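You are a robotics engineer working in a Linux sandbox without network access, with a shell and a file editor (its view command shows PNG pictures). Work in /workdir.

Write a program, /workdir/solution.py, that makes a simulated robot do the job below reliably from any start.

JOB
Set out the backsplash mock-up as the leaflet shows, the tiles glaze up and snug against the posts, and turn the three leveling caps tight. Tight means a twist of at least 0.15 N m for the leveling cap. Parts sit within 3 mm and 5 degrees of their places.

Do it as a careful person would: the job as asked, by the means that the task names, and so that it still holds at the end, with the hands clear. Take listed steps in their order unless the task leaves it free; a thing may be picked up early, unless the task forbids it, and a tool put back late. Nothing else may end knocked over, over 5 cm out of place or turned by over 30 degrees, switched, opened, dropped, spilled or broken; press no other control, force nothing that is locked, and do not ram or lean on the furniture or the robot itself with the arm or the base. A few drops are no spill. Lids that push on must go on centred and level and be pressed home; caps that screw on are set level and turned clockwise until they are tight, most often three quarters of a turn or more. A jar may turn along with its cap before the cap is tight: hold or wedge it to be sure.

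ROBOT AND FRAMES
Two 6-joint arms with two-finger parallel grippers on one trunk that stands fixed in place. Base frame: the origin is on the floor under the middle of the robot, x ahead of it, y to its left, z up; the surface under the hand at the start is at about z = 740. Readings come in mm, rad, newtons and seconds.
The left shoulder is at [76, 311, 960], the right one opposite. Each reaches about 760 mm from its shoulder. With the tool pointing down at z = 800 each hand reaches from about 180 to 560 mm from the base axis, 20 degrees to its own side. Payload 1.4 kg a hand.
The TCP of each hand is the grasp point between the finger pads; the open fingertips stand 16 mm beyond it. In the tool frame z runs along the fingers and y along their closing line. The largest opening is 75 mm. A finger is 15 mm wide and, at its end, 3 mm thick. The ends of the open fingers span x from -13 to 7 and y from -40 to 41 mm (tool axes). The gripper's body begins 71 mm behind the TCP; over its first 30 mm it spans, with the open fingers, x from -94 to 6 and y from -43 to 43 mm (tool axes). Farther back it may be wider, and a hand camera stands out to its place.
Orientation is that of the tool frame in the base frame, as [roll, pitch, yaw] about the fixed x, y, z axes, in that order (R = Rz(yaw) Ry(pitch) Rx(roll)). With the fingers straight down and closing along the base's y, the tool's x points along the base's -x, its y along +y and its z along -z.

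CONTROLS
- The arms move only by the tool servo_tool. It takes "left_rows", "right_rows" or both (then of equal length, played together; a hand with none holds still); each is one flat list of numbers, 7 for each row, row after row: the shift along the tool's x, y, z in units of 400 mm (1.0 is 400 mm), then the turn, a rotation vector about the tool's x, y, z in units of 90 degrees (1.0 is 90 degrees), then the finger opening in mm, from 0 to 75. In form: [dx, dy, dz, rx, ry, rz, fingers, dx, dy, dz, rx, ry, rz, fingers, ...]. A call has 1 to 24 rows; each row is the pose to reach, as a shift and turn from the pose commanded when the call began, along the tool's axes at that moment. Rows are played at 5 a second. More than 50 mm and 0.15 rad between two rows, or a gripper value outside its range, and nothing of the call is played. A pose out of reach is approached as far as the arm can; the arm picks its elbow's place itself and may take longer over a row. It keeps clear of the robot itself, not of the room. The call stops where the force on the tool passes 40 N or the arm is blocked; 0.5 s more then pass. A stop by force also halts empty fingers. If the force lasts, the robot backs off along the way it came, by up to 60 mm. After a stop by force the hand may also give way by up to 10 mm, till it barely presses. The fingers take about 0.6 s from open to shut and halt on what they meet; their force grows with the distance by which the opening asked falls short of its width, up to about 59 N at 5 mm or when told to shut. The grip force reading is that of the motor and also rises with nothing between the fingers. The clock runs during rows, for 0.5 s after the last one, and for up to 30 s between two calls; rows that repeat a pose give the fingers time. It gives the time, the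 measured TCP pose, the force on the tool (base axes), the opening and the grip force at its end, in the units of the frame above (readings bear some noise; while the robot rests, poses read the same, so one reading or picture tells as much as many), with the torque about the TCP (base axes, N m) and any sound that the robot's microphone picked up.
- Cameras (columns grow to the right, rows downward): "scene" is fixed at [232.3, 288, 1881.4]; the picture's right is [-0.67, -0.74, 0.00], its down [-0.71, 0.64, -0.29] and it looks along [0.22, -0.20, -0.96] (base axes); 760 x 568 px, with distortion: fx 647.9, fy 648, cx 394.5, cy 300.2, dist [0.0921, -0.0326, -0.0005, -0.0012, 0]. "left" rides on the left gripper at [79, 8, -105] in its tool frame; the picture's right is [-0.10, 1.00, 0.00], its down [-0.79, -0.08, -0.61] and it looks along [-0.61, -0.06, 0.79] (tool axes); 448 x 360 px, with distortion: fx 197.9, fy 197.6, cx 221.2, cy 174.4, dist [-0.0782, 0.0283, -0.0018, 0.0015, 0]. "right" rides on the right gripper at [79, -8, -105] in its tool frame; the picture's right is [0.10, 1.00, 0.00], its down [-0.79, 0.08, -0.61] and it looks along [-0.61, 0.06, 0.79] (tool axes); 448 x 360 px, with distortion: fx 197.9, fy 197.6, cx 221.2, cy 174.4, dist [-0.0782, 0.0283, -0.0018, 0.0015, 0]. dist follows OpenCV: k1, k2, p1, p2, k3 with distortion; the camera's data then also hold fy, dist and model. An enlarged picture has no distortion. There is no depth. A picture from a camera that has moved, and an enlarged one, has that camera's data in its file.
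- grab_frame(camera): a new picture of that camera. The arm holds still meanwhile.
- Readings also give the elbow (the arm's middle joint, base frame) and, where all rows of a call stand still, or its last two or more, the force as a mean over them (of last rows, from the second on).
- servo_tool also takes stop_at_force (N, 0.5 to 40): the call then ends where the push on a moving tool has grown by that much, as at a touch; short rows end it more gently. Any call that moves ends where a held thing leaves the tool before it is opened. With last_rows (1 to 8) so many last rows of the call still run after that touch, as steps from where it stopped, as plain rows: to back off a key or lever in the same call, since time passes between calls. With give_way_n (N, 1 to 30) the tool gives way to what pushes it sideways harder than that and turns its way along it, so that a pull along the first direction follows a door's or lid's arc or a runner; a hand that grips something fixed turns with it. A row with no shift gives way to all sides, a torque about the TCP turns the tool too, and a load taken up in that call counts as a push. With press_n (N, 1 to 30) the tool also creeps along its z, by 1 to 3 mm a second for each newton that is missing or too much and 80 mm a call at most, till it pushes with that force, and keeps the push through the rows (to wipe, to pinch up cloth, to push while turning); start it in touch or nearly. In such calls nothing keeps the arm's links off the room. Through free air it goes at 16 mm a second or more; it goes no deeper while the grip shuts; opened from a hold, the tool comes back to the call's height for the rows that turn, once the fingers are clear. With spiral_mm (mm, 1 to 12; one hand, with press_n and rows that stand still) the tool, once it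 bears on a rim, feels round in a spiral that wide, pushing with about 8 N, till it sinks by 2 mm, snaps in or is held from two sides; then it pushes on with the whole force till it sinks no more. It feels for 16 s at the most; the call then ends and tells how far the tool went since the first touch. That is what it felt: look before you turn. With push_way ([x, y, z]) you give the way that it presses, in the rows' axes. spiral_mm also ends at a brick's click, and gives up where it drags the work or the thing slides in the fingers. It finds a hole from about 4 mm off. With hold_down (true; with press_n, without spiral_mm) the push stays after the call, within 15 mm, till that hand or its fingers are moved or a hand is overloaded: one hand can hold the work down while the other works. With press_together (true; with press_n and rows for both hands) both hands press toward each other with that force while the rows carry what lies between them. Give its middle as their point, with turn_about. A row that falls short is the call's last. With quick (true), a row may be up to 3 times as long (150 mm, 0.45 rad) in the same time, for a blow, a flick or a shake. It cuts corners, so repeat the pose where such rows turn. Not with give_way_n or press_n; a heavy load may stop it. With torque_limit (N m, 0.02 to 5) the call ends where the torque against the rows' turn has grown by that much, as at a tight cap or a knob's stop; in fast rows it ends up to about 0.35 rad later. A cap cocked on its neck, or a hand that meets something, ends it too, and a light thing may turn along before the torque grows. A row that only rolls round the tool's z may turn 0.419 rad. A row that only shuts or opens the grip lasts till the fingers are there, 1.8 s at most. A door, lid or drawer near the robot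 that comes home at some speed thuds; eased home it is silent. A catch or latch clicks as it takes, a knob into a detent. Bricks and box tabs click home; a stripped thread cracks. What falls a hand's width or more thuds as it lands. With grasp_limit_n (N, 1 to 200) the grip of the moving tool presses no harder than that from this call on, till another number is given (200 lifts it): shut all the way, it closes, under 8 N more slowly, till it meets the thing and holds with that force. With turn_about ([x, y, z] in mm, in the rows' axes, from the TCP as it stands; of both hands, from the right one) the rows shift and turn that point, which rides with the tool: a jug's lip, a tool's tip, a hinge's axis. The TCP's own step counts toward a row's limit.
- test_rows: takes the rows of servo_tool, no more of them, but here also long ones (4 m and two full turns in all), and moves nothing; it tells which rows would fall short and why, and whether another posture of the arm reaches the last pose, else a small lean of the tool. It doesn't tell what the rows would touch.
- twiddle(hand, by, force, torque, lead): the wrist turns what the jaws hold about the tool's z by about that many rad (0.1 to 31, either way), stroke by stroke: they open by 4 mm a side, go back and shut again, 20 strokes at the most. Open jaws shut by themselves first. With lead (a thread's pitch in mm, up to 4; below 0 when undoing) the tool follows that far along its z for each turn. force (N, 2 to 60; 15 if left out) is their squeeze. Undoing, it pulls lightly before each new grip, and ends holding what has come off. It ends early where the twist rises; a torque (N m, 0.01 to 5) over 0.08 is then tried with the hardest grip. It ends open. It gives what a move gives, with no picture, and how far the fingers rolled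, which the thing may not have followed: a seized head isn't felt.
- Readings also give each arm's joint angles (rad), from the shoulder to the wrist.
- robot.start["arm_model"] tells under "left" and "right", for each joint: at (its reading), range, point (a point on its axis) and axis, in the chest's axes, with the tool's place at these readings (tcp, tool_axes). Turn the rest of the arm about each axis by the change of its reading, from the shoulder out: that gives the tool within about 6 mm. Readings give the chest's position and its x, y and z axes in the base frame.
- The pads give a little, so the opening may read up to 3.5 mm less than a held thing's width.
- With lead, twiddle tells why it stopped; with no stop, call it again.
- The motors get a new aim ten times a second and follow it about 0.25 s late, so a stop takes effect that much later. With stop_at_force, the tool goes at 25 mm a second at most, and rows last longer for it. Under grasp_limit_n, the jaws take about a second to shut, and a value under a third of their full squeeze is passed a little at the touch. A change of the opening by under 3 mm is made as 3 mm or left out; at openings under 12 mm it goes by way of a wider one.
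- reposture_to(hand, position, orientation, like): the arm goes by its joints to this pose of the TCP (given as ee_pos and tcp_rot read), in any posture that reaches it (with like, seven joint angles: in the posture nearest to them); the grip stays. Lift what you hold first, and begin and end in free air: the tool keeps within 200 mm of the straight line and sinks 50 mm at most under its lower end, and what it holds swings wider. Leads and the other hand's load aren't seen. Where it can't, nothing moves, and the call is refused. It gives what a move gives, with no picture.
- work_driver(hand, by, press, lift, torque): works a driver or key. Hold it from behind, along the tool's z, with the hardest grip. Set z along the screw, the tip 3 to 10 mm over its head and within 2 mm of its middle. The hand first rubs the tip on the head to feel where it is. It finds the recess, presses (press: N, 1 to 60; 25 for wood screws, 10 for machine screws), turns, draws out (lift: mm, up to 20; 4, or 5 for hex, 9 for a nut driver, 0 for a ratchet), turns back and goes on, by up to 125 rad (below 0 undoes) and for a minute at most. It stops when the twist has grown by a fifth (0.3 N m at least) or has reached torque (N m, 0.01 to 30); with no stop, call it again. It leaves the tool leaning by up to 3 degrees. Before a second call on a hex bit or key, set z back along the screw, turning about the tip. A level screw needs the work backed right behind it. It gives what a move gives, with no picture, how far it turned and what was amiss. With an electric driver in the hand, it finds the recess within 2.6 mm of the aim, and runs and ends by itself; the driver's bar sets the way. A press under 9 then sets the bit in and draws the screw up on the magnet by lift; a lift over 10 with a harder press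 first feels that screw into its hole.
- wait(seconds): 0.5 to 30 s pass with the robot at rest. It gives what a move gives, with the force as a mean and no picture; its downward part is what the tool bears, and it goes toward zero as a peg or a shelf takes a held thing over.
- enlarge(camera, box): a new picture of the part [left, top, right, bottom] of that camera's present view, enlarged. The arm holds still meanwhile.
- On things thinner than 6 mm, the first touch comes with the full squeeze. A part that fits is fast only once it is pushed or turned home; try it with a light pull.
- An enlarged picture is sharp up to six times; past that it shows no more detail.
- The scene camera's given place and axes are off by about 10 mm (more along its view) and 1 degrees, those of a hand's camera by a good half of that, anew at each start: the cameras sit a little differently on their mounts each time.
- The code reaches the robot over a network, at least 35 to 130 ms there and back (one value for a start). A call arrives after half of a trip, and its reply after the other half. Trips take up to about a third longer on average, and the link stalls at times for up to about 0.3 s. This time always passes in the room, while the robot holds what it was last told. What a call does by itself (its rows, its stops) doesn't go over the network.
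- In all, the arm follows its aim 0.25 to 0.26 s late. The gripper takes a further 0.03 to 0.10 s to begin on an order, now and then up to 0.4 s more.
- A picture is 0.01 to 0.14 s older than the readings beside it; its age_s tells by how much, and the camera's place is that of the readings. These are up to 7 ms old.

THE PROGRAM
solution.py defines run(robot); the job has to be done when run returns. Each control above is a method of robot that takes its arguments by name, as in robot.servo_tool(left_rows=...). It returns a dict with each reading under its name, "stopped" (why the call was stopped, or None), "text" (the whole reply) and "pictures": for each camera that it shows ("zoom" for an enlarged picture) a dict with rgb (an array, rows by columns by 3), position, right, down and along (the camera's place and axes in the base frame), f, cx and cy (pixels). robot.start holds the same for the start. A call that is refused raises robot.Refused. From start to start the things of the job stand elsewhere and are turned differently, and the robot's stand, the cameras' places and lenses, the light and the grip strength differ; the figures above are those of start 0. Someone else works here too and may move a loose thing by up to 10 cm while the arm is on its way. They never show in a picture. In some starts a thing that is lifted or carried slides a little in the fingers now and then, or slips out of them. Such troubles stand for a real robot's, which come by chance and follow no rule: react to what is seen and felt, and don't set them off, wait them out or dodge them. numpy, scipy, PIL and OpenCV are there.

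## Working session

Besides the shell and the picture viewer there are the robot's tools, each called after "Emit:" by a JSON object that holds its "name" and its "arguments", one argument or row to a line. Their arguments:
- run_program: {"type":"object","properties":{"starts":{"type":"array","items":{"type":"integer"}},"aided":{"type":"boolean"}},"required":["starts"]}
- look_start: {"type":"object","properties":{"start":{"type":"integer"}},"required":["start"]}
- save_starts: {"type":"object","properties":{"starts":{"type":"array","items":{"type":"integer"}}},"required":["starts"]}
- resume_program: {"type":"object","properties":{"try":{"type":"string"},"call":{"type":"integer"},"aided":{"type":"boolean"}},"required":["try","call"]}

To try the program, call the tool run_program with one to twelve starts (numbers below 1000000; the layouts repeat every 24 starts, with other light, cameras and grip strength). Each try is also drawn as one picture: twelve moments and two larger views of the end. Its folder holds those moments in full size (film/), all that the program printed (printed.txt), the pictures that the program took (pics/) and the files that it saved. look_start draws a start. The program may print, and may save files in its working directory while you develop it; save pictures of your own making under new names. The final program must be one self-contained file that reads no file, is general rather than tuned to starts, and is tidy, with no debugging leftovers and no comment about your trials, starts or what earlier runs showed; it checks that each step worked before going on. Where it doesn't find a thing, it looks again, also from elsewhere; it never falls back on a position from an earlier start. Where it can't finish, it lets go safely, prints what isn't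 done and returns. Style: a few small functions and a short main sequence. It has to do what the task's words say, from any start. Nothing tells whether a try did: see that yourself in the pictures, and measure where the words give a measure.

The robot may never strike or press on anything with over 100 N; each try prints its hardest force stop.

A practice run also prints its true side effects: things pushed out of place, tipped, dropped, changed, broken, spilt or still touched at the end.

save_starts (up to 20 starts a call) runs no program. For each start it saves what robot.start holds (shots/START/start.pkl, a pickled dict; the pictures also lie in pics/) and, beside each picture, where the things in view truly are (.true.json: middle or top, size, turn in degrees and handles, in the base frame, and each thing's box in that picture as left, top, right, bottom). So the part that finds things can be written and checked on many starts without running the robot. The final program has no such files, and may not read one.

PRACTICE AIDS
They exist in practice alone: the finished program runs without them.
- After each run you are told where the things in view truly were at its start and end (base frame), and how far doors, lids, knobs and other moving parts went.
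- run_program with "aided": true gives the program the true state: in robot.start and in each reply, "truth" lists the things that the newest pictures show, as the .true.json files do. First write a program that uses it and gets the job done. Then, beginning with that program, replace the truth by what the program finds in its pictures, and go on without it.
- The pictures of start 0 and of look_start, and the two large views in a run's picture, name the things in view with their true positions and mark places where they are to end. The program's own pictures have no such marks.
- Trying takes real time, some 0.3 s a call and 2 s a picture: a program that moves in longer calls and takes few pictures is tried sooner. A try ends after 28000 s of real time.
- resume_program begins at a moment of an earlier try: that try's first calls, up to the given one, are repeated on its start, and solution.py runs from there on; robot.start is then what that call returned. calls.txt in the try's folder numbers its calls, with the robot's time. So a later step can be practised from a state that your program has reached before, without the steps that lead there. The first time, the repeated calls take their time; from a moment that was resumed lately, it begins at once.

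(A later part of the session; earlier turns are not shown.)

```bash
cd /workdir/dev; cat src/70_skills*
```

```text
# ---------------------------------------------------------------- taking and putting down

def approach(bench, plan, opening):
    """Brings the hand over a thing, makes sure that it is still there, and gives the tool pose at it."""
    arm, thing, expected = plan.arm, plan.thing, plan.thing.place
    if not np.isfinite(plan.cost):
        if not bench.on_board(thing):
            bench.things.remove(thing)
        raise Trouble('the %s is out of reach' % thing.kind)
    bench.travel(arm, arm.joints(shift(z=HOVER) @ thing.pose @ plan.grasp), opening)
    if not bench.measure(arm, thing) or norm(thing.place - expected) > 12:
        thing.measured = False
        arm.shunned.append(arm.q)
        raise Trouble('the %s is not where it was' % thing.kind)
    return thing.pose @ plan.grasp


def pick(bench, plan):
    """Takes a thing.  The fingers centre and square it; the readings tell the rest of the grasp."""
    arm, thing = plan.arm, plan.thing
    tool = approach(bench, plan, GRIPS[thing.kind].wide)
    arm.glide(shift(z=16) @ tool)
    arm.settle_at(tool)
    arm.steer(tool, (1.2, 2, 2), flat(tool, 0))
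    if (arm.pose - tool)[Z, 3] > 1:
        arm.dip(tool[Z, 3])
    arm.grip(0)
    arm.held, thing.slot = thing, None
    arm.grasp = to_pose(to_step(inv(arm.pose) @ tool) * (1, 0, 1, 0, 1, 0)) @ inv(squared(thing.kind, plan.grasp))
    arm.check_hold()
    if thing.kind == 'half tile' and (arm.width > 48) != (abs(plan.grasp[Y, Y]) > 0.7):
        arm.grasp = arm.grasp @ turn(Z, 90 * DEG)
        let_go(arm)
        raise Trouble('the half tile lies the other way round')
    arm.glide(shift(z=25) @ arm.pose)


def let_go(arm, rise=30):
    thing = arm.held
    thing.pose, arm.held = arm.pose @ arm.grasp, None
    arm.grip(arm.width + 11)
    arm.glide(shift(z=14) @ arm.pose, shift(z=rise) @ arm.pose)


def put_down(bench, arm, spot):
    thing = arm.held
    bench.travel(arm, arm.joints(shift(z=25) @ spot @ inv(arm.grasp)))
    arm.glide(shift(z=-3) @ spot @ inv(arm.grasp), pace=0.15)
    arm.glide(arm.pose)
    let_go(arm)
    thing.pose, thing.measured = flat(thing.pose, TABLE), False


def drag(bench, plan, press=4.5):
    """Presses a fingertip on the thing and slides it to the plan's spot."""
    arm, thing = plan.arm, plan.thing
    expected, start = thing.place, approach(bench, plan, GRIPS['trim'].wide * (thing.kind == 'trim'))
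    move = (plan.spot[:3, 3] - expected)[:2]
    arm.grip(0)
    arm.settle_at(shift(z=4) @ start)
    arm.steer(start, (1.5, 1.5, 5))
    arm.glide(start, pace=0.1, force=-1.5 * UP)
    arm.glide(start, force=-press * UP)
    arm.glide(shift(*move) @ start, pace=0.25, force=np.append((1 + 0.45 * press) * move / norm(move), -press))
    end = arm.pose
    arm.glide(end)
    arm.glide(shift(z=25) @ end)
    thing.pose, thing.measured = shift(*(end - start)[:2, 3]) @ thing.pose, False


def slide(bench, tile, way):
    """Drags a tile that lies on the board by a shift in the board's frame."""
    plan = plan_stroke(bench, tile, [TILE_THICK * UP], bench.board.pose[:3, :3] @ way)
    drag(bench, plan, press=7)
    tile.pose = plan.spot


def roll_over(bench, trim):
    """Tips the trim over from its narrow side, with a fingertip that draws an upper edge away."""
    across, (_, top, width) = trim.pose[:3, Z] * (1, 1, 0), trim.corners.max(0)
    plan = min((plan_stroke(bench, trim, [(x, top, edge) for x in range(-120, 121, 60)], way, tipping=True)
                for edge, way in ((1, -26 * across), (width - 1, 26 * across))), key=lambda plan: plan.cost)
    rolled = (trim.pose + plan.spot) / 2
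    drag(bench, plan)
    trim.pose = rolled


def fetch(bench, slot):
    """Gets a part for the slot into a hand that can put it there."""
    for _ in range(10):
        things = bench.loose(slot.kind)
        plan = min((plan_move(bench, thing, slot) for thing in things), key=lambda plan: plan.cost)
        if np.isfinite(plan.cost):
            pick(bench, plan)
            if plan.spot is None:
                return plan
            put_down(bench, plan.arm, plan.spot)
        elif 'tile' in slot.kind and bench.on_board(plan.thing):
            slide(bench, plan.thing, (0, 12 * np.sign((inv(bench.board.pose) @ plan.thing.pose)[Y, 3]), 0))
        elif slot is TRIM and plan.thing.pose[Z, Y] > 0.7:
            roll_over(bench, plan.thing)
        else:
            drag(bench, min((plan_drag(bench, thing) for thing in things), key=lambda plan: plan.cost))
    raise Trouble('no %s could be taken' % slot.kind)


# ---------------------------------------------------------------- work on the board

def hover_over(bench, plan, slot, height):
    """Brings the held part over its slot and measures the board; gives the tool pose for an offset from the seat."""
    arm, relief = plan.arm, Relief(bench.all_but(plan.thing))
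    seat = seatings(slot)[0][placing_costs(relief, arm, bench.board, slot, squared(slot.kind, plan.grasp[None])).argmin()]
    bench.hover(arm, shift(z=height) @ slot.way[0] @ seat @ inv(arm.grasp))

    def tool(offset=np.eye(4), z=0.0):
        return bench.board.pose @ shift(z=z) @ offset @ seat @ inv(arm.grasp)

    return arm, tool


def offset_of(bench, thing):
    """How far a part is from its seat: x and y along the board, z, and its turn in degrees."""
    pose = inv(bench.board.pose) @ thing.pose
    spin, period = (yaw_of(pose) - yaw_of(thing.slot.seat)) / DEG, 180
    return np.append(pose[:3, 3] - thing.slot.seat[:3, 3], (spin + period / 2) % period - period / 2)


def inspect(bench, thing):
    """Measures a part against the board, both in one view across the rows, and gives its offset from its seat."""
    across = 80 * (abs(bench.board.pose[X, X]) > 0.7)
    for rings, (lean, spin) in enumerate(VIEWPOINTS, 1):
        arm = bench.face(thing.place, lean, 0, across + spin, 170)
        if arm and bench.measure_board(arm):
            guess = flat(inv(bench.board.pose) @ thing.pose, thing.slot.seat[2, 3])
            fit = best_fit(bench.close_up(arm, thing), thing.kind, bench.board.pose @ around(guess, 4, rings),
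                           [3, 3, 0.2, 0.002, 0.002, 0.04], others=bench.all_but(thing), search=3)
            if fit.score > GOOD:
                thing.pose, thing.measured = fit.pose, True
                return offset_of(bench, thing)
    bench.locate_board()
    thing.slot, thing.measured = None, False
    raise Trouble('the %s is not to be seen in its place' % thing.kind)


def leave_in(arm, slot):
    arm.glide(arm.pose)
    arm.held.slot = slot
    let_go(arm)


def lay_far_tile(bench, plan, slot):
    """Slides the tile in against the posts."""
    arm, tool = hover_over(bench, plan, slot, 24)
    arm.settle_at(tool(slot.way[0], 4))
    arm.steer(tool(slot.way[0], 3), (1.2, 1.2, 1), bench.board.pose)
    arm.glide(tool(slot.way[0], 0), pace=0.1, relax=False)
    arm.glide(*[tool(offset, -0.5) for offset in slot.way], pace=0.06)
    arm.glide(tool(slot.way[-1], -1), pace=0.1, force=bench.board.pose[:3, :3] @ slot.press - 0.7 * UP)
    leave_in(arm, slot)


def snug_far_tile(bench, tile):
    """Slides the tile up to the posts where it is not there yet; tells whether it lies right.

    One that is far off is better laid anew, as long as the near row leaves room for that.
    """
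    hemmed_in = any(map(bench.part_in, NEAR_ROW))
    for attempt in range(6 if hemmed_in else 3):
        x, y, _, spin = inspect(bench, tile)
        if max(abs(x), abs(y), abs(spin)) > 4.5 and not hemmed_in:
            return False
        if max(abs(x) - 0.4, y, abs(spin) - 0.6) < 0.9 + 0.3 * attempt:
            if tile.slot in BETWEEN_POSTS:
                tile.pose = shift(*-x * bench.board.pose[:3, X]) @ tile.pose
            return True
        slide(bench, tile, np.subtract(tile.slot.press, (x, y, 0)) if hemmed_in else 1.5 * np.array(tile.slot.press))
        tile.pose = bench.board.pose @ tile.slot.seat
    return False


def lay_near_tile(bench, plan, slot):
    """Lays the tile before its place, where the fingers have room."""
    arm, tool = hover_over(bench, plan, slot, 24)
    arm.settle_at(tool(slot.way[0], 2.5))
    bench.measure_board(arm)
    arm.steer(tool(slot.way[0], 2), (0.6, 2, 1), bench.board.pose)
    arm.held.slot = slot
    let_go(arm)


def push(bench, tile, way, beyond):
    """Pushes a tile along one of the board's axes to its seat and so far beyond, by opening the fingers behind it."""
    plan, move = plan_push(bench, tile, way), way * -(offset_of(bench, tile)[:3] @ way)
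    if not np.isfinite(plan.cost):
        return slide(bench, tile, move + beyond * way)
    arm, openings = plan.arm, np.arange(0, 76, 5)
    fingers = FINGER_EDGES + np.multiply.outer(openings / 2, np.sign(FINGER_EDGES) * (0, 1, 0))
    bench.hover(arm, shift(z=HOVER) @ plan.grasp, 0)
    for rise in (0, 2):
        arm.settle_at(shift(z=rise) @ bench.board.pose @ plan.grasp)
        arm.steer(bench.board.pose @ plan.grasp, (1.2, 1.2, 0.5), bench.board.pose)
        bench.measure_board(arm)
        if carry(arm.pose, FINGER_EDGES)[:, Z].min() > bench.board.place[Z] + 0.7:
            break
    for extra in (beyond, 0, 0, 0):
        edges = carry(inv(bench.board.pose @ tile.slot.seat) @ arm.pose, fingers)
        reaches = np.where(edges[..., Z] < TILE_THICK + 0.5, edges @ way, -999).max(1)
        opening = np.interp(extra - tile.corners.max(0) @ np.abs(way), reaches, openings)
        if opening > arm.opening + 2:
            arm.grip(min(max(opening, arm.opening + 3), 75))
    arm.grip(max(arm.opening - 12, 0))
    arm.glide(shift(z=30) @ arm.pose)
    tile.pose = shift(*bench.board.pose[:3, :3] @ move) @ tile.pose


def snug_near_tile(bench, tile):
    """Pushes the tile up to its post and then along it, leaving room for the spacer; tells whether it came to lie right."""
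    side = np.sign(tile.slot.seat[X, 3])
    for leeway in np.arange(0.8, 1.7, 0.1):
        x, y, _, spin = inspect(bench, tile) - (JOINT_ROOM * side, 0, 0, 0)
        if max(abs(x), abs(y + 15), abs(spin)) > 17:
            return False
        if side * x < -leeway:
            slide(bench, tile, (2 * side, 0, 0))
        elif max(-y, abs(spin)) > leeway:
            push(bench, tile, np.array([0, 1, 0]), 2.5)
        elif abs(x) > leeway:
            push(bench, tile, np.array([-np.sign(x), 0, 0]), -JOINT_ROOM * abs(side))
        else:
            return True
    return False


def lower_into(bench, arm, aim, within, depth):
    """Lines the held part up over the tool pose that `aim` gives, and dips; tells how far it sank past that pose."""
    arm.settle_at(shift(z=3.5) @ aim())
    bench.measure_board(arm)
    rim = aim()
    arm.steer(shift(z=-depth / 4) @ rim, within, bench.board.pose)
    arm.dip(rim[Z, 3] - depth)
    return (rim - arm.pose)[Z, 3]


def find_joint(bench, arm, slot):
    """The x of the tile edges on both sides of a spacer's slot, in the board's frame."""
    view, edges = View(arm, carry(bench.board.pose, [slot.seat[:3, 3]])[0], 1.8), []
    for tile in bench.things:
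        if tile.slot in NEAR_ROW and abs((tile.slot.seat - slot.seat)[X, 3]) < 60:
            fit = best_fit(view, tile.kind, tile.pose @ shift((0, 2, -2, 4, -4, 6, -6)), [1.5, 1, 0.2, 0.002, 0.002, 0.015],
                           others=bench.all_but(tile), search=2)
            tile.pose = fit.pose if fit.score > GOOD else tile.pose
            ends = carry(inv(bench.board.pose) @ tile.pose, [(-50, 0, 0), (50, 0, 0)])[:, X]
            edges.append(ends[np.abs(ends - slot.seat[X, 3]).argmin()])
    return np.sort(edges)


def set_spacer(bench, plan, slot):
    """Lowers the spacer's tapered blade into the joint, all the way if it has to wedge the tiles apart."""
    arm, tool = hover_over(bench, plan, slot, 22)
    for aside in (0, 0, 0.7, -0.7, 0, 1.4, -1.4, 0):
        edges = find_joint(bench, arm, slot)
        offset = shift(edges.mean() - slot.seat[X, 3] + aside, np.clip(-0.5 * sum(bench.misses[slot]), -3, 3))
        if lower_into(bench, arm, lambda: tool(offset, BLADE), (0.35, 1.0, 1.0), 4) > 2.4:
            break
        arm.glide(tool(offset, 20))
        bench.measure_held(arm)
        bench.measure_board(arm)
    else:
        raise Trouble('%s does not go in' % slot)
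    if np.ptp(edges) < 3.7:
        arm.glide(tool(offset), pace=0.08, force=-UP)
    leave_in(arm, slot)


def open_joint(bench, slot):
    """Slides the outer tile away where the joint has got too narrow for its spacer."""
    side = np.sign(slot.seat[X, 3])
    middle, outer = bench.part_in(NEAR_ROW[0]), bench.part_in(NEAR_ROW[1 if side < 0 else 2])
    for _ in range(3):
        if side * (inspect(bench, middle) - inspect(bench, outer))[X] < 1.2:
            break
        slide(bench, outer, (3 * side, 0, 0))


def close_row(bench):
    """Pushes the near row against the posts, and from its ends against the spacers, the worst fault first."""
    for leeway in np.arange(0.9, 2.1, 0.15):
        faults = []
        for tile in map(bench.part_in, NEAR_ROW):
            (x, y, _, spin), side = inspect(bench, tile), np.sign(tile.slot.seat[X, 3])
            faults += [(side * x, tile, (-side, 0, 0), 0), (max(-y, abs(spin)) - 0.5, tile, (0, 1, 0), 2.5)]
        fault, tile, way, beyond = max(faults, key=lambda fault: fault[0])
        if fault < leeway:
            return
        push(bench, tile, np.array(way), beyond)
    raise Trouble('the near row does not close up')


def snug_spacer(bench, spacer):
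    """Makes room for the other spacer or, once both are in, closes up the row; tells whether this one sits right."""
    other = next(slot for slot in SPACERS if slot is not spacer.slot)
    if bench.part_in(other):
        close_row(bench)
    else:
        open_joint(bench, other)
    (x, y, _, spin), misses = inspect(bench, spacer), bench.misses[spacer.slot]
    if abs(spin) < 4 and np.hypot(x if bench.part_in(other) else 0.8, y) < min(1.8 + 0.15 * len(misses), 2.6):
        return True
    misses.append(y)
    return False


def about(slot, motion):
    """A motion round a slot, as an offset in the board's frame."""
    middle = shift(*slot.seat[:2, 3])
    return middle @ motion @ inv(middle)


def hang_trim(bench, plan, slot):
    """Rests the trim on the pins, swings it gently till it sinks, and lays it against the tiles."""
    arm, tool = hover_over(bench, plan, slot, 25)
    for middle, aside in ((0, -1), (3.5, -1), (-3.5, -1), (0, -2.5), (6, -2), (-6, -2), (0, 0)):
        arm.settle_at(tool(shift(middle, aside), 14))
        bench.measure_board(arm)
        heights = []
        for along in middle + 1.8 * np.array([0, 0, -1, 1, -2, 2, -3, 3]):
            swing = turn(Z, SWING * bool(heights))
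            arm.glide(*tool(about(slot, shift(along, aside) @ swing), 6), pace=0.1, force=-1.5 * UP)
            heights.append((inv(bench.board.pose) @ arm.pose @ arm.grasp)[Z, 3])
            if heights[-1] < max(7.5, np.median(heights) - 1.4):
                arm.glide(*tool(about(slot, shift(along) @ turn(Z, SWING)), 6), pace=0.1, force=1.5 * (bench.board.pose[:3, Y] - UP))
                return leave_in(arm, slot)
        arm.glide(shift(z=14) @ arm.pose, pace=0.1)
        bench.measure_held(arm)
    raise Trouble('the trim does not find its pins')


def hole_miss(bench, trim, pin):
    """How far the trim's hole is from sitting on the pin at that x of the board."""
    end, top = pin * np.sign(trim.pose[:3, X] @ bench.board.pose[:3, X]), trim.corners[:, Z].max()
    view = bench.measure_end(trim, end)
    if not view:
        trim.slot, trim.measured = None, False
        raise Trouble('the trim is not to be seen in its place')
    hole, eye = carry(inv(bench.board.pose), [carry(trim.pose, [(end, 0, top)])[0], view.pose[:3, 3]])
    if hole[Z] < top + 3:
        hole += (eye - hole) * (top - hole[Z]) / (eye - hole)[Z]
    return hole - (pin, PIN_Y, top)


def snug_trim(bench, trim):
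    """Nudges the trim towards the tiles while only one of its holes is on a pin; tells whether both are."""
    for leeway in (2.8, 3.4, 4):
        misses = np.array([hole_miss(bench, trim, pin) for pin in PINS])
        seated = (norm(misses[:, :2], axis=1) < leeway) & (misses[:, Z] < 1)
        if seated.all():
            return True
        if seated.any():
            trim.pose = bench.board.pose @ shift(y=misses[:, Y].mean()) @ TRIM.seat
            push(bench, trim, np.array([0, 1, 0]), 3)
            trim.pose = bench.board.pose @ TRIM.seat
    return False


def start_cap(bench, plan, slot):
    """Lowers the cap over its post and starts it on the thread."""
    arm, tool = hover_over(bench, plan, slot, 36)
    for x, y in ((0, 0), (0, 0), (1.8, 0), (-1.8, 0), (0, 1.8), (0, -1.8)):
        if lower_into(bench, arm, lambda: tool(shift(x, y), POST_HEIGHT - TILE_THICK), (0.6, 0.6, 10), 7) > 4.5:
            arm.glide(tool(z=THREAD - 1), pace=0.1, force=-UP)
            arm.glide(tool(about(slot, FIRST_TURN), THREAD - 1.5), force=-UP)
            return leave_in(arm, slot)
        arm.glide(tool(z=36))
        bench.measure_held(arm)
    raise Trouble('%s does not go over its post' % slot)


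def height_of_cap(bench, arm, cap):
    """Measures how high the cap still is over its seat."""
    seat = bench.board.pose @ cap.slot.seat
    guess = seat @ shift(z=offset_of(bench, cap)[Z])
    view = bench.close_up(arm, cap)
    for aside in (0.7, 4):
        fit = Fit(view, 'cap', guess, [aside, aside, 2, 0.005, 0.005, 0.01], search=4 + aside)
        if fit.score > 0.6:
            break
    if fit.score < 0.4:
        cap.slot, cap.measured = None, False
        raise Trouble('the cap is not on its post')
    height = np.clip((fit.pose - seat)[Z, 3], 0, THREAD)
    cap.pose = seat @ shift(z=height)
    return height


def bears_twist(bench, arm, slot):
    """Twists the cap with the hardest grip; tells whether it bore well over the twist that counts as tight."""
    arm.grip(0)
    for _ in range(2):
        onward = bench.board.pose @ about(slot, turn(Z, -DEG)) @ inv(bench.board.pose)
        arm.glide(onward @ arm.pose, force=(0, 0, 0, 0, 0, -2000 * TIGHT), relax=False)
    lag = arm.aim - arm.q - arm.lead(arm.q)
    twist = (abs(lag[5]) - FRICTION[5]) * STIFFNESS[5] / abs(arm.pose[Z, Z])
    arm.glide(arm.pose)
    return twist > 1.9 * TIGHT


def tighten(bench, cap):
    """Turns the cap down stroke by stroke, with a grip so light that it slips at the seat, till it is tight."""
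    plan, wide = plan_turning(bench, cap), GRIPS['cap'].wide
    if not np.isfinite(plan.cost):
        raise Trouble('%s cannot be turned' % cap.slot)
    arm, sinking = plan.arm, np.arange(len(plan.grasp)) * PITCH / 36

    def stroke(height):
        return bench.board.pose @ cap.slot.seat @ shift(z=np.maximum(height - sinking, 0)) @ plan.grasp

    bench.hover(arm, cap.slot.seat @ shift(z=THREAD + 35) @ plan.grasp[0], wide)
    height = height_of_cap(bench, arm, cap)
    to_go, tight = height + 1, False
    arm.settle_at(stroke(height)[0])
    for _ in range(int(2 * THREAD / sinking[-1])):
        tight = to_go < 0 and bears_twist(bench, arm, cap.slot)
        if tight:
            break
        arm.grip(0, grasp_limit_n=12)
        arm.glide(*stroke(height)[1:], pace=0.85, torque_limit=0.25)
        arm.grip(wide, grasp_limit_n=200)
        reached = norm(to_step(inv(arm.pose) @ stroke(height))[:, 3:], axis=1).argmin()
        cap.pose = shift(z=-min(sinking[reached], height)) @ cap.pose
        arm.glide(*stroke(height - sinking[reached])[reached::-1], pace=1.2)
        height = height_of_cap(bench, arm, cap)
        to_go = max(to_go - sinking[reached if height > 2.5 else -1], height - 2.5)
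    arm.grip(wide)
    arm.glide(shift(z=30) @ arm.pose)
    if not tight:
        raise Trouble('%s does not get tight' % cap.slot)
    return True
```

```bash
cd /workdir/dev; cat src/60_plan*
```

```text
# ---------------------------------------------------------------- planning

class Slot:
    """Where a part belongs on the board, the offsets (x, y, yaw) through which it slides there, and the force that seats it."""

    def __init__(self, kind, x, y, z=0.0, yaw=0, way=((0, 0, 0),), press=(0, 0, 0)):
        self.kind, self.seat, self.press = kind, shift(x, y, z) @ turn(Z, yaw * DEG), press
        self.way = [shift(x + dx, y + dy) @ turn(Z, spin * DEG) @ shift(-x, -y) for dx, dy, spin in way]

    def __str__(self):
        return 'the %s at (%.0f, %.0f) on the board' % (self.kind, *self.seat[:2, 3])


# A full tile barely fits between two posts, so it enters corner first and is swung in along the middle post.
CORNER_FIRST = np.array([(6, 13, 4), (6, 6.5, 4), (-10, 6, 4), (-10, 0, 2), (-6, -1.5, 0)])
DIAGONAL = np.array([(5, 5, 0), (-1, -1, 0)])
BETWEEN_POSTS = [Slot('teal tile', 52 * side, 26.8, way=CORNER_FIRST * (side, 1, side), press=(0, -3, 0)) for side in (-1, 1)]
FAR_ROW = BETWEEN_POSTS + [Slot('half tile', 129.8 * side, 26.8, way=DIAGONAL * (side, 1, 1), press=(-2.5 * side, -2, 0))
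                           for side in (-1, 1)]
NEAR_ROW = [Slot('teal tile' if side else 'cream tile', 104 * side, -26.8, way=[(4.2 * side, -20, 0)]) for side in (0, -1, 1)]
SPACERS = [Slot('spacer', 52 * side, -30, 1.7, yaw=90) for side in (-1, 1)]
TRIM = Slot('trim', 0, PIN_Y)
CAPS = [Slot('cap', x, 0, TILE_THICK) for x in sorted(POSTS, key=abs)]
SLOTS = FAR_ROW + NEAR_ROW + SPACERS + [TRIM] + CAPS
HOVER, PUSH_GAP, PUSH_HEIGHT, TRAILING, JOINT_ROOM = 45.0, 8.0, 4.0, 2.0, 0.6
SWING = np.array([0, 1.5, -1.5, 0]) * DEG
PITCH, THREAD, FIRST_TURN, TIGHT = 3.0, 12.0, turn(Z, -60 * DEG), 0.15

# How each part is taken: the hand's turns and its shifts along the part, pairs of a sideways tilt and
# the height of the fingertips over the part's underside, and the openings for taking it and letting it go.
Grip = namedtuple('Grip', 'spins shifts stances wide narrow')
FULL_TILE = Grip((0, 180), (-30, -15, 0, 15, 30), [(0, 2.5)], 69, 61)
GRIPS = {
    'teal tile': FULL_TILE,
    'cream tile': FULL_TILE,
    'half tile': Grip((0, 90, 180, 270), (-12, -6, 0, 6, 12), [(0, 2.5)], 69, 60),
    'trim': Grip((0, 180), range(-80, 81, 20), [(0, 5.0), (12, 1.0), (-12, 1.0)], 32, 23),
    'spacer': Grip(np.add.outer((0, 180), (-60, -48, -36, -24, -12, 0, 12, 24, 36, 48, 60, 70, 80, 90, 100, 110)).ravel(), (0,), [(0, 13.0), (0, 17.0)], 32, 27),
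    'cap': Grip(range(0, 360, 15), (0,), [(0, 15.0)], 46, 38),
}
PINCH = shift(z=11)


def grasps(kind, leans=range(-30, 56, 5), shifts=None):
    """Tool poses in the part's frame, and what each of them costs."""
    grip = GRIPS[kind]
    spin, along, lean, stance = grid(grip.spins, shifts or grip.shifts, leans, range(len(grip.stances)))
    roll, height = np.array(grip.stances)[stance].T
    tools = turn(Z, spin * DEG) @ shift(along) @ turn(X, roll * DEG) @ turn(Y, -lean * DEG) @ DOWN @ inv(PINCH)
    tips = np.transpose(grid([FINGER[0, 1], FRONT], (-grip.wide / 2, grip.wide / 2), [TIP]))
    cost = np.abs(lean - 5) / 60 + np.abs(along) / 45 + (stance > 0)
    if kind == 'spacer':
        cost += np.abs(np.sin(spin * DEG)) + 3 * np.abs(np.sin(2 * spin * DEG))
    return shift(z=height - carry(tools, tips)[..., 2].min(-1)) @ tools, cost


def squared(kind, tools):
    """The grasps as they are once the fingers have shut and turned the part flush with their faces."""
    closing = tools[..., :3, Y]
    flush = closing * (1, 1, 0) if kind == 'cap' else closing.round()
    swing = np.arcsin(np.cross(closing, flush / norm(flush, axis=-1, keepdims=True)))
    middle = (tools @ PINCH)[..., :3, 3]
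    return to_pose(np.concatenate([middle, swing], -1)) @ shift(*-middle.T) @ tools


def strain(arm, tools):
    """What it costs the arm to take up the poses: more where it has failed and near the limits of its joints, endless beyond.

    With a nearly straight elbow the joints' friction reads as a force that can stop the arm.
    """
    q = arm.joints(tools)
    room, elbow = slack(q), q[..., 2]
    cost = 3 * np.maximum(0.3 - room, 0) + 3 * np.maximum(STIFF_ELBOW + 0.2 - elbow, 0) + 35 * np.maximum(TAUT_ELBOW - elbow, 0)
    cost += sum(1.5 * np.exp(-np.square((q - posture) / 0.4).sum(-1)) for posture in arm.shunned)
    fine = (room > 0.05) & (slack(arm.joints(shift(z=HOVER) @ tools)) > 0.02)
    return np.where(fine & (body_gap(tools) > 8), cost, np.inf)


def effort(relief, arm, tools, opening):
    """The strain of the poses, and more where the hand comes near something."""
    cost = strain(arm, tools)
    fine = np.isfinite(cost)
    points = carry(tools[fine], hand_points(opening))
    cost[fine] += np.where(relief.clearance(points, 2) > -0.5, 0.6 * (relief.clearance(points, 7) < -0.5), np.inf)
    return cost


def symmetries(kind):
    return turn(Z, np.arange(0, 360, 15 if kind == 'cap' else 180) * DEG)


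def seatings(slot):
    """The poses, in the board's frame, in which a part can be brought to its slot, and their costs.

    For more reach a tile may be tilted about its edge at the posts.
    """
    spins, row = symmetries(slot.kind), np.sign(slot.seat[Y, 3])
    tilt, spin = grid((0, 5, 10, 15) if 'tile' in slot.kind else (0,), range(len(spins)))
    return slot.seat @ shift(y=-25 * row) @ turn(X, row * tilt * DEG) @ shift(y=25 * row) @ spins[spin], tilt / 6


def placing_costs(relief, arm, board, slot, tools):
    """The cost of each seating with each of the grasps."""
    seats, cost = seatings(slot)
    seats = shift(z=6 * (slot is TRIM) + 11 * (slot in CAPS)) @ seats
    stages = [slot.way[0] @ seats] + [seats] * (slot in FAR_ROW) + [seats @ FIRST_TURN] * (slot in CAPS)
    return cost[:, None] + np.max([effort(relief, arm, (board.pose @ stage)[:, None] @ tools, GRIPS[slot.kind].narrow)
                                   for stage in stages], 0)


def crowding(relief, top, thing, poses):
    """How near the thing comes to others in each pose on the table: 0 with room for the hand, endless with none."""
    points = carry(poses, thing.points)
    points[..., 2] = TABLE + 4
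    fine = (relief.clearance(points, 1) > 0) & (top.depth(points).min(1) > 20) & (points[..., 0].min(1) > 235)
    return np.where(fine, 2 * (relief.clearance(points, 12) < 0) + (relief.clearance(points, 28) < 0), np.inf)


def free_spots(relief, top, thing):
    """Poses on the table at which the thing can be put down for a new grasp."""
    x, y, yaw = grid(np.arange(290, 600, 40), np.arange(-480, 481, 40), np.arange(0, 180, 180 if thing.kind == 'cap' else 20))
    spots = shift(x, y, TABLE) @ turn(Z, yaw * DEG)
    return spots[crowding(relief, top, thing, spots) == 0]


Plan = namedtuple('Plan', 'cost thing arm grasp spot')


def plan_move(bench, thing, slot):
    """The best way to take the thing: to its slot, or to a spot from which it can go there.

    What can be dragged nearer is not taken at full stretch.
    """
    tools, cost = grasps(thing.kind)
    held, wide, relief = squared(thing.kind, tools), GRIPS[thing.kind].wide, Relief(bench.all_but(thing))
    slanted = np.where(np.abs((thing.pose @ tools)[:, Z, Y]) > 0.35, np.inf, 0)
    taking = np.array([cost + slanted + effort(relief, arm, thing.pose @ tools, wide) for arm in bench.arms])
    if thing.kind not in TOPPLED:
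        taking[np.array([arm.joints(thing.pose @ tools)[:, 2] < TAUT_ELBOW for arm in bench.arms])] = np.inf
    askew = np.where((held * tools)[:, :3, Y].sum(1) < 0.9, np.inf, 0)
    placing = [askew + placing_costs(relief, arm, bench.board, slot, held).min(0) for arm in bench.arms]
    if np.min(placing) == np.inf:
        raise Trouble('no hand reaches the place of %s' % slot)
    plans = [Plan((take + place).min(), thing, arm, tools[(take + place).argmin()], None)
             for arm, take, place in zip(bench.arms, taking, placing)]
    if min(plan.cost for plan in plans) > 2.5 + np.min(taking) + np.min(cost + placing):
        spots = free_spots(relief, bench.top, thing)
        totals = sum(np.min([via(arm, spots, poses, costs) for arm, costs in zip(bench.arms, both)], 0)
                     for poses, both in ((held, taking), (tools, cost + placing)))
        for i in np.argsort(totals)[:min(12, np.isfinite(totals).sum())]:
            leaving, retaking = (np.array([effort(relief, arm, spots[i] @ poses, wide) for arm in bench.arms]) for poses in (held, tools))
            number, best = np.unravel_index((taking + leaving).argmin(), leaving.shape)
            total = 2 + (taking + leaving).min() + (retaking + cost + placing).min()
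            plans.append(Plan(total, thing, bench.arms[number], tools[best], spots[i]))
    if thing.kind in TOPPLED and thing.pose[Z, Z] < 0.9 and min(plan.cost for plan in plans) == np.inf:
        return plan_righting(bench, thing)
    return min(plans, key=lambda plan: plan.cost)


def via(arm, spots, tools, costs):
    """For each spot, the least cost of a grasp that also works there."""
    best = np.argsort(costs)[:min(24, np.isfinite(costs).sum())]
    if len(best) == 0 or len(spots) == 0:
        return np.full(len(spots), np.inf)
    return (strain(arm, spots[:, None] @ tools[best]) + costs[best]).min(1)


def plan_righting(bench, thing):
    """The best way to pinch a fallen part and put it down so far tipped up that it rights itself, or else better aligned for that."""
    relief, wide, top = Relief(bench.all_but(thing)), GRIPS[thing.kind].wide, thing.pose[:3, Z]
    waist, stable = (20, 35) if thing.kind == 'cap' else (10, 50 if abs(thing.pose[Z, Y]) > 0.5 else 18)
    part = inv(shift(*thing.place + waist * top) @ turn(Z, np.arctan2(top[Y], top[X]))) @ thing.pose
    side, skew, lean, rise = grid((0, 180), (0, -20, 20), range(-35, 56, 10), (1, 4))
    tools = inv(part) @ shift(z=rise) @ turn(Z, (side + skew) * DEG) @ turn(Y, -lean * DEG) @ DOWN @ inv(PINCH)
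    places = np.unique(free_spots(relief, bench.top, thing)[:, :2, 3], axis=0)
    tilt, plans = np.arccos(top[Z]) / DEG, []
    for arm in bench.arms:
        taking = np.abs(skew) / 10 + rise / 6 + effort(relief, arm, thing.pose @ tools, wide)
        near = places[np.argsort(norm(places - arm.base[:2, 3] - (370, 0), axis=1))[:8]]
        place, yaw, left = grid(range(len(near)), range(0, 360, 30), [*range(stable, 0, -10), tilt])
        spots = resting_on(TABLE, thing, shift(*near[place].T) @ turn(Z, yaw * DEG) @ turn(Y, (left - tilt) * DEG) @ part)
        outcome = np.where(left > stable, 12, 4 + left / stable) + np.cos(yaw * DEG)
        for i in np.argsort(taking)[:min(40, np.isfinite(taking).sum())]:
            total = taking[i] + outcome + effort(relief, arm, shift(z=2) @ spots @ squared(thing.kind, tools[i]), wide)
            plans.append(Plan(total.min(), thing, arm, tools[i], spots[total.argmin()]))
    return min(plans, key=lambda plan: plan.cost, default=Plan(np.inf, thing, None, None, None))


def fingertip_poses(arm, point):
    """Tool poses with the lowest corner of the shut fingers at a point, and their costs.

    The rubber of the fingertips only bears up to a lean of 45 degrees.
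    """
    away = point - arm.base[:3, 3]
    lean, spin = grid(np.arange(-10, 45, 6), np.arange(-108, 109, 18))
    tools = turn(Z, np.arctan2(away[1], away[0])) @ turn(Y, -lean * DEG) @ turn(Z, spin * DEG) @ DOWN
    tips = carry(tools, FINGER_EDGES[:4])
    weights = np.exp(-2 * tips[..., 2:])
    lowest = (tips * weights).sum(1) / weights.sum(1)
    lowest[:, 2] = tips[..., 2].min(1)
    return shift(*(point - lowest).T) @ tools, np.abs(lean) / 40 + np.abs(spin) / 400


def distances_to_go(bench, relief, thing, cell):
    """For a grid of shifts of the thing, the cost of dragging it on to where it is easy to take."""
    steps = np.arange(-25, 26) * cell
    poses = shift(*grid(steps, steps)) @ thing.pose
    toll = 1 + crowding(relief, bench.top, thing, poses)
    to_go = np.full(len(poses), np.inf)
    tools, cost = grasps(thing.kind, leans=(-5, 10, 25), shifts=(0,))
    to_go[toll < 5] = 6 * np.min([cost + effort(relief, arm, poses[toll < 5, None] @ tools, GRIPS[thing.kind].wide)
                                  for arm in bench.arms], (0, 2))
    to_go += 2 * toll
    to_go, toll = to_go.reshape(len(steps), -1), toll.reshape(len(steps), -1)
    for _ in steps:
        to_go = np.minimum(to_go, minimum_filter(to_go, 3) + toll)
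    return np.minimum(to_go, minimum_filter(to_go, 3) + 4)


def plan_drag(bench, thing, cell=20):
    """The best straight pull, with a fingertip on its top, for a thing that cannot be taken where it lies.

    The trim is pressed behind its middle line, so that it does not tip over.
    """
    relief = Relief(bench.all_but(thing))
    angles = yaw_of(thing.pose) + np.arange(24) * 15 * DEG
    ways = np.column_stack([np.cos(angles), np.sin(angles)])
    shifts = ways[:, None] * cell * np.arange(1, 21)[:, None]
    moves = shift(shifts[..., 0], shifts[..., 1])
    toll = 1 + crowding(relief, bench.top, thing, moves.reshape(-1, 4, 4) @ thing.pose).reshape(moves.shape[:2])
    left = distances_to_go(bench, relief, thing, cell)[tuple(np.moveaxis(np.int32((shifts / cell).round()) + 25, -1, 0))]
    route = (0.7 * toll.cumsum(1) + left) / 4
    size, best = thing.corners.max(0), Plan(np.inf, thing, None, None, None)
    spots = {(x * (size[0] - inset), y * max(size[1] - inset, 0), inset)
             for inset in (12, 7) for x in (-1, -0.5, 0, 0.5, 1) for y in (-1, 0, 1)}
    for x, y, inset in spots:
        point = carry(thing.pose, [(x, y, size[2])])[0]
        lever = (point - thing.place)[:2]
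        skew = (np.abs(ways @ (lever[1], -lever[0])) + np.maximum(-ways @ lever, 0)) / (20 + size[0] / 3) + (12 - inset) / 3
        for arm in bench.arms:
            tools, cost = fingertip_poses(arm, point)
            cost = cost + effort(relief, arm, tools, 0)
            for i in np.argsort(cost)[:min(3, np.isfinite(cost).sum())]:
                total = np.where(np.isfinite(route), 0.0, np.inf)
                total[total == 0] = effort(relief, arm, moves[total == 0] @ tools[i], 0)
                total = cost[i] + np.maximum.accumulate(total, 1) + route + skew[:, None]
                if total.min() < best.cost:
                    best = Plan(total.min(), thing, arm, inv(thing.pose) @ tools[i], moves.reshape(-1, 4, 4)[total.argmin()] @ thing.pose)
    if thing.kind == 'trim' and best.arm:
        way = (inv(thing.pose) @ best.spot)[:2, 3]
        return best._replace(grasp=shift(y=-TRAILING * way[Y] / norm(way)) @ best.grasp)
    return best


def plan_stroke(bench, thing, points, way, tipping=False):
    """The plan to draw a fingertip along the way, from the best of some points on the thing.

    A thing that is to tip over needs room to rise behind the fingertip.
    """
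    relief, move, plans = Relief(bench.all_but(thing)), shift(*way), []
    for arm in bench.arms:
        for point in carry(thing.pose, points):
            tools, cost = fingertip_poses(arm, point)
            cost = cost + np.maximum(effort(relief, arm, tools, 0), effort(relief, arm, move @ tools, 0))
            if tipping:
                cost += np.maximum(((point - carry(tools, FINGER_EDGES[:64])) @ way).max(1) / norm(way) - 5, 0)
            plans.append(Plan(cost.min() + arm.is_parked + norm(point - thing.place) / 100, thing, arm,
                              inv(thing.pose) @ tools[cost.argmin()], move @ thing.pose))
    return min(plans, key=lambda plan: plan.cost)


def plan_push(bench, tile, way):
    """The plan to stand the shut fingers behind a tile on the board, so that they push it that way as they open."""
    relief, plans = Relief(bench.all_but(tile)), []
    frame = tile.slot.seat @ turn(Z, np.arctan2(-way[X], way[Y]))
    aside, ahead = (inv(bench.board.pose @ frame) @ tile.pose)[:2, 3]
    spin, lean, roll = grid((0, 180), range(-30, 46, 5), (0, 6, 12, 18))
    stroke = PUSH_GAP - ahead
    tools, sinking = turn(Z, spin * DEG) @ turn(Y, -lean * DEG) @ DOWN, stroke * np.sin(roll * DEG)
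    tools = turn(X, -roll * DEG) @ turn(Z, TAPER * tools[:, X, Z]) @ tools
    tools = shift(z=PUSH_HEIGHT + 0.7 * sinking - carry(tools, FINGER_EDGES)[..., Z].min(1)) @ tools
    edges = carry(tools, FINGER_EDGES)
    low, high = (extreme(edges, axis=1, initial=start, where=edges[..., Z:] < TILE_THICK) for extreme, start in ((np.min, 99), (np.max, -99)))
    behind = ahead - tile.corners.max(0) @ np.abs(way) - PUSH_GAP
    tools = frame @ shift((aside - low[:, X] - high[:, X]) / 2, behind - high[:, Y]) @ tools
    for arm in bench.arms:
        cost = np.max([effort(relief, arm, bench.board.pose @ tools, opening) for opening in (0, 2 * stroke)], 0)
        cost += np.where(sinking < 4.5, np.abs(lean) / 12 + roll / 8, np.inf)
        plans.append(Plan(cost.min() + arm.is_parked / 2, tile, arm, tools[cost.argmin()], None))
    return min(plans, key=lambda plan: plan.cost)


def plan_turning(bench, cap):
    """The arm and its tool poses, in the frame of the cap's seat, for the longest clockwise stroke."""
    relief, plans = Relief(bench.all_but(cap)), []
    for lean in range(0, 46, 5):
        tools = turn(Z, -np.arange(72) * 10 * DEG) @ grasps('cap', leans=(lean,))[0][0]
        for arm in bench.arms:
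            cost = np.max([effort(relief, arm, bench.board.pose @ cap.slot.seat @ shift(z=z) @ tools, GRIPS['cap'].wide)
                           for z in (0, 12)], 0)
            for first, count in zip(*grid(range(36), range(4, 17))):
                total = cost[first:first + count].max() + lean / 50 + 12 / count + arm.is_parked / 3
                plans.append(Plan(total, cap, arm, tools[first:first + count], None))
    return min(plans, key=lambda plan: plan.cost)
```

```bash
cd /workdir/dev; cat src/50_bench*
```

```text
# ---------------------------------------------------------------- the bench

SWEET_RAY = np.array([0, -0.34, 0.94])
GOOD = 0.78
VIEWPOINTS = [(0, 0), (10, 50), (10, -50)]

# Views of the board for the calibration: lean, roll, spin, distance, and a shift along the board.
CALIBRATION_VIEWS = [(5, 0, 0, 260, 0), (35, 0, 0, 230, 50), (-10, 0, 0, 190, -50), (30, 0, 60, 220, 0),
                     (0, 0, 95, 190, 50), (10, -25, 80, 200, -50), (15, -25, 0, 210, 0), (15, 25, 0, 210, 50),
                     (10, 25, -80, 200, -50), (0, 0, -95, 190, 0), (30, 0, -60, 220, 50)]


def outer_points(arm):
    """Points of the hand and of what it holds, in the tool frame."""
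    return np.vstack([hand_points(arm.opening)] + ([carry(arm.grasp, arm.held.points)] if arm.held else []))


class Bench:
    """The arms and what is known of the table."""

    def __init__(self, robot):
        self.arms = [Arm(robot, 'left'), Arm(robot, 'right')]
        self.top, self.board, self.things, self.surveys = None, None, [], 0
        self.done, self.lost_on_board, self.misses = [], set(), defaultdict(list)

    def all_but(self, *things):
        return [thing for thing in self.things if thing not in things]

    def part_in(self, slot):
        return next((thing for thing in self.things if thing.slot is slot), None)

    def on_board(self, thing, margin=0):
        return np.all(np.abs(carry(inv(self.board.pose), [thing.place])[0, :2]) < (185 + margin, 80 + margin))

    def headroom(self, points):
        """How far each set of points lies above the height at which it can pass over everything."""
        floor = np.full(points.shape[:-1], TABLE + (48 if self.board else 85))
        if self.board:
            over = np.all(np.abs(carry(inv(self.board.pose), points)[..., :2]) < (225, 120), -1)
            floor[over] = BOARD_TOP + (58 if any(thing.slot for thing in self.things if thing.kind == 'cap') else 48)
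        return (points[..., 2] - floor).min(-1)

    def route(self, arm, q, spare):
        """Joint positions that rise clear of everything, swing over and come down at q."""
        points = outer_points(arm)
        poses = arm.true_pose(np.linspace(arm.q, q, 24))
        placed = carry(poses, points)
        limit = min([thing.corners[:, 0].min() - 25 for thing in self.things if thing.kind == 'leaflet'], default=700)
        over = shift(-np.maximum(placed[..., 0].max(1) - max(limit, placed[[0, -1], :, 0].max()), 0)) @ poses
        rise = maximum_filter1d(np.maximum(spare - self.headroom(carry(over, points)), 0), 5)
        over = shift(z=rise) @ over
        over = shift(maximum_filter1d(np.maximum(-body_gap(over), 0), 3)) @ over
        path = arm.joints(np.vstack([straight(poses[0], over[0]), over, straight(over[-1], poses[-1])]))
        path += np.maximum(min(STIFF_ELBOW - 0.1, arm.q[2], q[2]) - path[:, 2:3], 0) * DRAW_IN
        return np.clip(path, LOWEST, HIGHEST)

    def travel(self, arm, q, opening=None):
        """Takes an arm to the joint position q, with the other one out of its way."""
        if slack(q) < -0.02:
            raise Trouble('the %s arm cannot reach there' % arm.side)
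        for other in self.arms:
            if other is not arm and not other.is_parked and q is not arm.parked:
                self.travel(other, other.parked)
        for spare, pace in ((0, 1), (15, 0.6), (40, 0.4)):
            arm.anchor()
            if arm.follow(self.route(arm, q, spare), opening, pace):
                return arm.anchor()
        raise Trouble('the %s arm was stopped on its way' % arm.side)

    def face(self, point, lean=0, roll=0, spin=0, distance=200, arms=None):
        """Brings a camera to look at a point, as nearly in the given way as it can; gives its arm, or None."""
        tilt, twist, farther = grid(np.arange(-40, 62, 4), (0, 40, -40, 80, -80), (0, 50))
        best = np.inf, None, None
        for arm in arms or self.arms:
            away, relief = (point - arm.base[:3, 3])[:2], Relief(self.all_but(arm.held))
            tools = (turn(Z, np.arctan2(away[1], away[0])) @ turn(Y, -(lean + tilt) * DEG)
                     @ turn(X, roll * DEG) @ turn(Z, (spin + twist) * DEG) @ DOWN)
            tools[:, :3, 3] = point - carry(tools @ arm.camera, SWEET_RAY * (distance + farther)[:, None, None])[:, 0]
            q, placed = arm.joints(tools), carry(tools, outer_points(arm))
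            fine = (slack(q) > 0) & (q[:, 2] > STIFF_ELBOW) & (self.headroom(placed) > -8) & (body_gap(tools) > 8)
            cost = np.abs(tilt) + 1.5 * np.abs(twist) + farther + norm(away) / 4 + 22 * arm.is_parked
            cost[~fine | (relief.clearance(placed, 20) < 0)] = np.inf
            best = min(best, (cost.min(), arm, q[cost.argmin()]), key=lambda choice: choice[0])
        _, arm, q = best
        if arm:
            self.travel(arm, q, None if arm.held else 75)
        return arm

    def survey(self, sideways=1):
        """Pictures of the whole table."""
        views = []
        for arm in self.arms:
            for azimuth in np.array([42, 21, 0, -21, -42]) * DEG * arm.outward:
                point = carry(flat(arm.base, TABLE) @ turn(Z, azimuth), [(440, 0, 0)])[0]
                if self.face(point, 0, 15 * arm.outward * sideways, -90 * arm.outward * sideways, 330, [arm]):
                    views.append(View(arm))
        return views

    def take_stock(self):
        """Finds the board, calibrates the arms on it, and finds the parts."""
        views = []
        for sideways in (1, -1, 0):
            views += self.survey(sideways)
            self.top, self.things = read_map(views)
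            self.board = next((thing for thing in self.things if thing.kind == 'board'), None)
            if self.board:
                break
        else:
            raise Trouble('the board was not found')
        fits = []
        for arm in self.arms[::-1]:
            for lean, roll, spin, distance, aside in CALIBRATION_VIEWS:
                along = np.clip(carry(inv(self.board.pose), [arm.base[:3, 3]])[0, 0], -60, 60) + aside
                if self.face(carry(self.board.pose, [(along, 0, 0)])[0], lean, roll, spin, distance, [arm]):
                    views.append(View(arm))
                    fit = self.find_board(views[-1], either_way=not fits)
                    if fit.score > GOOD:
                        self.board.pose = self.board.pose if fits else flat(fit.pose, BOARD_TOP)
                        fits.append(fit)
                        calibrate(self.arms, fits, self.board)
            if sum(fit.view.arm is arm for fit in fits) < 4:
                raise Trouble('the %s camera could not measure the board' % arm.side)
        self.top, things = read_map(views)
        self.things = [self.board] + [thing for thing in things if thing.kind != 'board' and not self.on_board(thing)]

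    def strangers(self, views, known):
        """The parts in the views, on the table or on the board, that are not among the known ones."""
        found = [thing for floor in (TABLE, BOARD_TOP) for thing in spot_things(views, floor, known)
                 if thing.kind in GRIPS and self.top.depth(thing.place) > 10
                 and (self.on_board(thing) if floor > TABLE else not self.on_board(thing, 5))]
        if all(thing.kind != 'trim' for thing in known + found):
            found += spot_fallen_trim(views, self.board.pose)
        return found

    def look_again(self):
        """Surveys the table anew, from another side, and adds the parts that are not accounted for."""
        self.surveys += 1
        self.things += self.strangers(self.survey((1, -1, 0)[self.surveys % 3]), self.things)

    def examine(self, thing):
        """Measures a thing that lies about, or near where it was, from several sides if need be; else forgets it."""
        if self.on_board(thing, 10):
            self.lost_on_board.add(thing.kind)
        for lean, spin in VIEWPOINTS + VIEWPOINTS[:1]:
            arm = self.face(thing.place, lean, 0, spin, 250 if thing.kind == 'trim' else 190)
            if arm:
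                if self.measure(arm, thing, afresh=True) and (thing.kind != 'trim' or self.measure_end(thing)):
                    return True
                near = [found for found in self.strangers([View(arm)], self.all_but(thing)) if found.kind == thing.kind]
                thing.pose = min(near + [thing] * (not near), key=lambda found: norm(found.place - thing.place)).pose
        self.things.remove(thing)
        return False

    def loose(self, kind):
        """The measured parts of a kind that are not yet in place; only those on the board if some lie there."""
        for look in range(5):
            if look:
                self.look_again()
            things = [thing for thing in self.things if thing.kind == kind and not thing.slot]
            things = [thing for thing in things if self.on_board(thing)] or things
            things = [thing for thing in things if thing.measured or self.examine(thing)]
            if sum(thing.kind == kind for thing in self.things) >= sum(slot.kind == kind for slot in SLOTS):
                self.lost_on_board.discard(kind)
            if things and kind not in self.lost_on_board:
                return things
        raise Trouble('a %s cannot be found' % kind)

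    def find_board(self, view, either_way=False):
        return max((best_fit(view, 'board', around(self.board.pose @ turn(Z, angle), 20, 2), [20, 20, 15, 0.06, 0.06, 0.06],
                             pivot=view.tool, search=15) for angle in (0, np.pi)[:1 + either_way]), key=lambda fit: fit.score)

    def move_board(self, pose):
        for thing in self.things:
            if thing.slot:
                thing.pose = pose @ inv(self.board.pose) @ thing.pose
        self.board.pose = pose

    def measure_board(self, arm):
        """Updates the board, and with it all that lies on it, from a picture; tells whether that worked."""
        view, screens = View(arm), [thing for thing in self.things if thing.slot or thing is arm.held]
        landmarks = [thing for thing in screens if thing.slot in self.done and thing.slot in BETWEEN_POSTS]
        for scale, needed in ((1, GOOD - 0.08), (4, GOOD)):
            fit = Fit(view, 'board', self.board.pose, scale * np.array([2, 2, 2, 0.006, 0.006, 0.008]),
                      flat(view.tool, BOARD_TOP), screens, 4 * scale, landmarks)
            if fit.score > needed:
                self.move_board(fit.pose)
                return True
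        return False

    def locate_board(self):
        """Makes sure of the board's place from a view of the whole of it, if need be after a new survey."""
        was = self.board.pose
        for lean, spin in VIEWPOINTS:
            arm = self.face(self.board.place, lean, 0, spin, 250)
            if arm and self.measure_board(arm):
                if norm((self.board.pose - was)[:2, 3]) > 12:
                    raise Trouble('the board has moved')
                return
            for found in spot_things(self.survey(), TABLE):
                if found.kind == 'board':
                    self.move_board(found.pose @ turn(Z, np.pi * (found.pose[:3, X] @ was[:3, X] < 0)))
        raise Trouble('the board cannot be found')

    def hover(self, arm, tool, opening=None):
        """Brings the hand to a pose given in the board's frame, and measures the board from there."""
        for first in (True, False):
            self.travel(arm, arm.joints(self.board.pose @ tool), opening)
            if arm.held:
                self.measure_held(arm)
            if self.measure_board(arm) or not first:
                return
            self.locate_board()

    def close_up(self, arm, thing, margin=22):
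        middle = carry(thing.pose, [thing.corners.mean(0)])[0]
        distance = norm(middle - (arm.pose @ arm.camera)[:3, 3])
        return View(arm, middle, np.clip(0.85 * distance / (norm(np.ptp(thing.corners, axis=0)) / 2 + margin), 1, 4))

    def measure(self, arm, thing, afresh=False):
        """Updates a thing that lies about from a close picture; tells whether it was there."""
        view, others = self.close_up(arm, thing), self.all_but(thing)
        if not afresh:
            fit = Fit(view, thing.kind, thing.pose, [0.3 if thing.kind == 'trim' else 8, 8, 1.5, 0.015, 0.015, 0.1], None, others, 7)
        else:
            on_tiles = thing.kind == 'trim' and self.on_board(thing, -28)
            guesses = resting_poses(thing, BOARD_TOP + TILE_THICK * on_tiles if self.on_board(thing) else TABLE)
            fit = best_fit(view, thing.kind, guesses, [8, 8, 2, 0.015, 0.015, 0.25], None, others, 10,
                           enough=GOOD if thing.kind == 'trim' else 2)
            if fit.score < 0.88 and self.on_board(thing, 40):
                guesses = [shift(z=6) @ guess for guess in ([*guesses, fit.pose] if thing.kind in TOPPLED else around(guesses[0], 12, 2))]
                fit = best_fit(view, thing.kind, guesses + [fit.pose], [8, 8, 10, 0.15, 0.15, 0.25], None, others, 10)
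        if fit.score <= GOOD or self.is_phantom(Thing(thing.kind, fit.pose), view):
            return False
        thing.pose, thing.measured = at_rest(fit.pose, thing), True
        return True

    def is_phantom(self, match, view):
        """Whether a match hangs in mid-air, or lies behind the board and so is only the board's own edge or print."""
        middle, eye = carry(inv(self.board.pose), [*carry(match.pose, [5 * UP]), view.pose[:3, 3]])
        afloat = carry(match.pose, match.corners)[:, Z].min() > TABLE + 10 and not self.on_board(match, 10)
        return afloat or self.board.solids[0].hides(middle[None], eye, 0).any()

    def measure_end(self, trim, end=None):
        """Updates the trim from a close picture of an end, which alone shows where it lies lengthwise; gives that view, or None."""
        end = end or min(PINS, key=lambda x: min(norm((trim.pose @ shift(x) - arm.base)[:2, 3]) for arm in self.arms))
        aboard, point = self.on_board(trim), carry(trim.pose, [(end, 0, 0)])[0]
        for lean, spin in VIEWPOINTS:
            arm = self.face(point, lean + 12, 0, spin, 170)
            if arm and (not aboard or self.measure_board(arm)):
                fit = best_fit(View(arm, point, 3), 'trim', trim.pose @ shift((0, 9, -9, 18, -18)),
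                               [6, 2, 1, 0.01, 0.03 if aboard else 0.003, 0.03],
                               flat(trim.pose @ shift(-end), trim.place[Z]), self.all_but(trim), middle=(end, 0, 0))
                if fit.score > GOOD:
                    trim.pose = fit.pose
                    return fit.view
        return None

    def measure_held(self, arm):
        """Updates how the held thing sits in the fingers."""
        arm.held.pose = arm.pose @ arm.grasp
        view, scores = self.close_up(arm, arm.held), []
        for scale in (1, 3):
            fit = Fit(view, arm.held.kind, arm.held.pose, scale * np.array([1.5, 1, 1.2, 0.01, 0.02, 0.01]),
                      pivot=view.tool @ shift(z=10), search=4 * scale)
            if fit.score > GOOD or fit.score > 0.55 and fit.hits.mean() > 0.65 and arm.held.kind in TOPPLED:
                arm.held.pose, arm.grasp = fit.pose, arm.camera @ fit.seen
                return
            scores.append(fit.score)
        if max(scores) < 0.35:
            raise Trouble('the %s sits askew in the fingers' % arm.held.kind)


# The turns by which a part can fall over.
TOPPLED = {'spacer': [turn(X, 44 * DEG), turn(X, 106 * DEG), turn(Y, 96.5 * DEG)], 'cap': [turn(X, 97.5 * DEG)]}


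def resting_on(floor, thing, poses):
    """The poses, raised or lowered till the thing touches the floor."""
    return shift(z=floor - carry(poses, thing.corners)[..., Z].min(-1)) @ poses


def resting_poses(thing, floor):
    """The ways in which a thing may lie that look alike on the map."""
    middle = shift(z=thing.corners[:, Z].max() / 2)
    level = flat(thing.pose @ middle, 0) @ turn(Z, np.arange(12) * 30 * DEG)
    poses = [level[{'spacer': range(6), 'half tile': [0, 3]}.get(thing.kind, [0])]]
    poses += [level[:1] @ turn(X, 90 * DEG)] if thing.kind == 'trim' else [level @ fall for fall in TOPPLED.get(thing.kind, [])]
    return resting_on(floor, thing, np.vstack(poses) @ inv(middle))


def at_rest(pose, thing):
    """The measured pose of a thing, made level and set on the table or the board where it nearly is so."""
    if pose[Z, Z] > np.cos(min(2.5 * DEG, 2.5 / thing.corners[:, X].max())):
        pose = flat(pose, pose[Z, 3])
    low = carry(pose, thing.corners)[:, Z].min()
    return resting_on(next((floor for floor in (TABLE, BOARD_TOP) if -8 < low - floor < 1), low), thing, pose)
```

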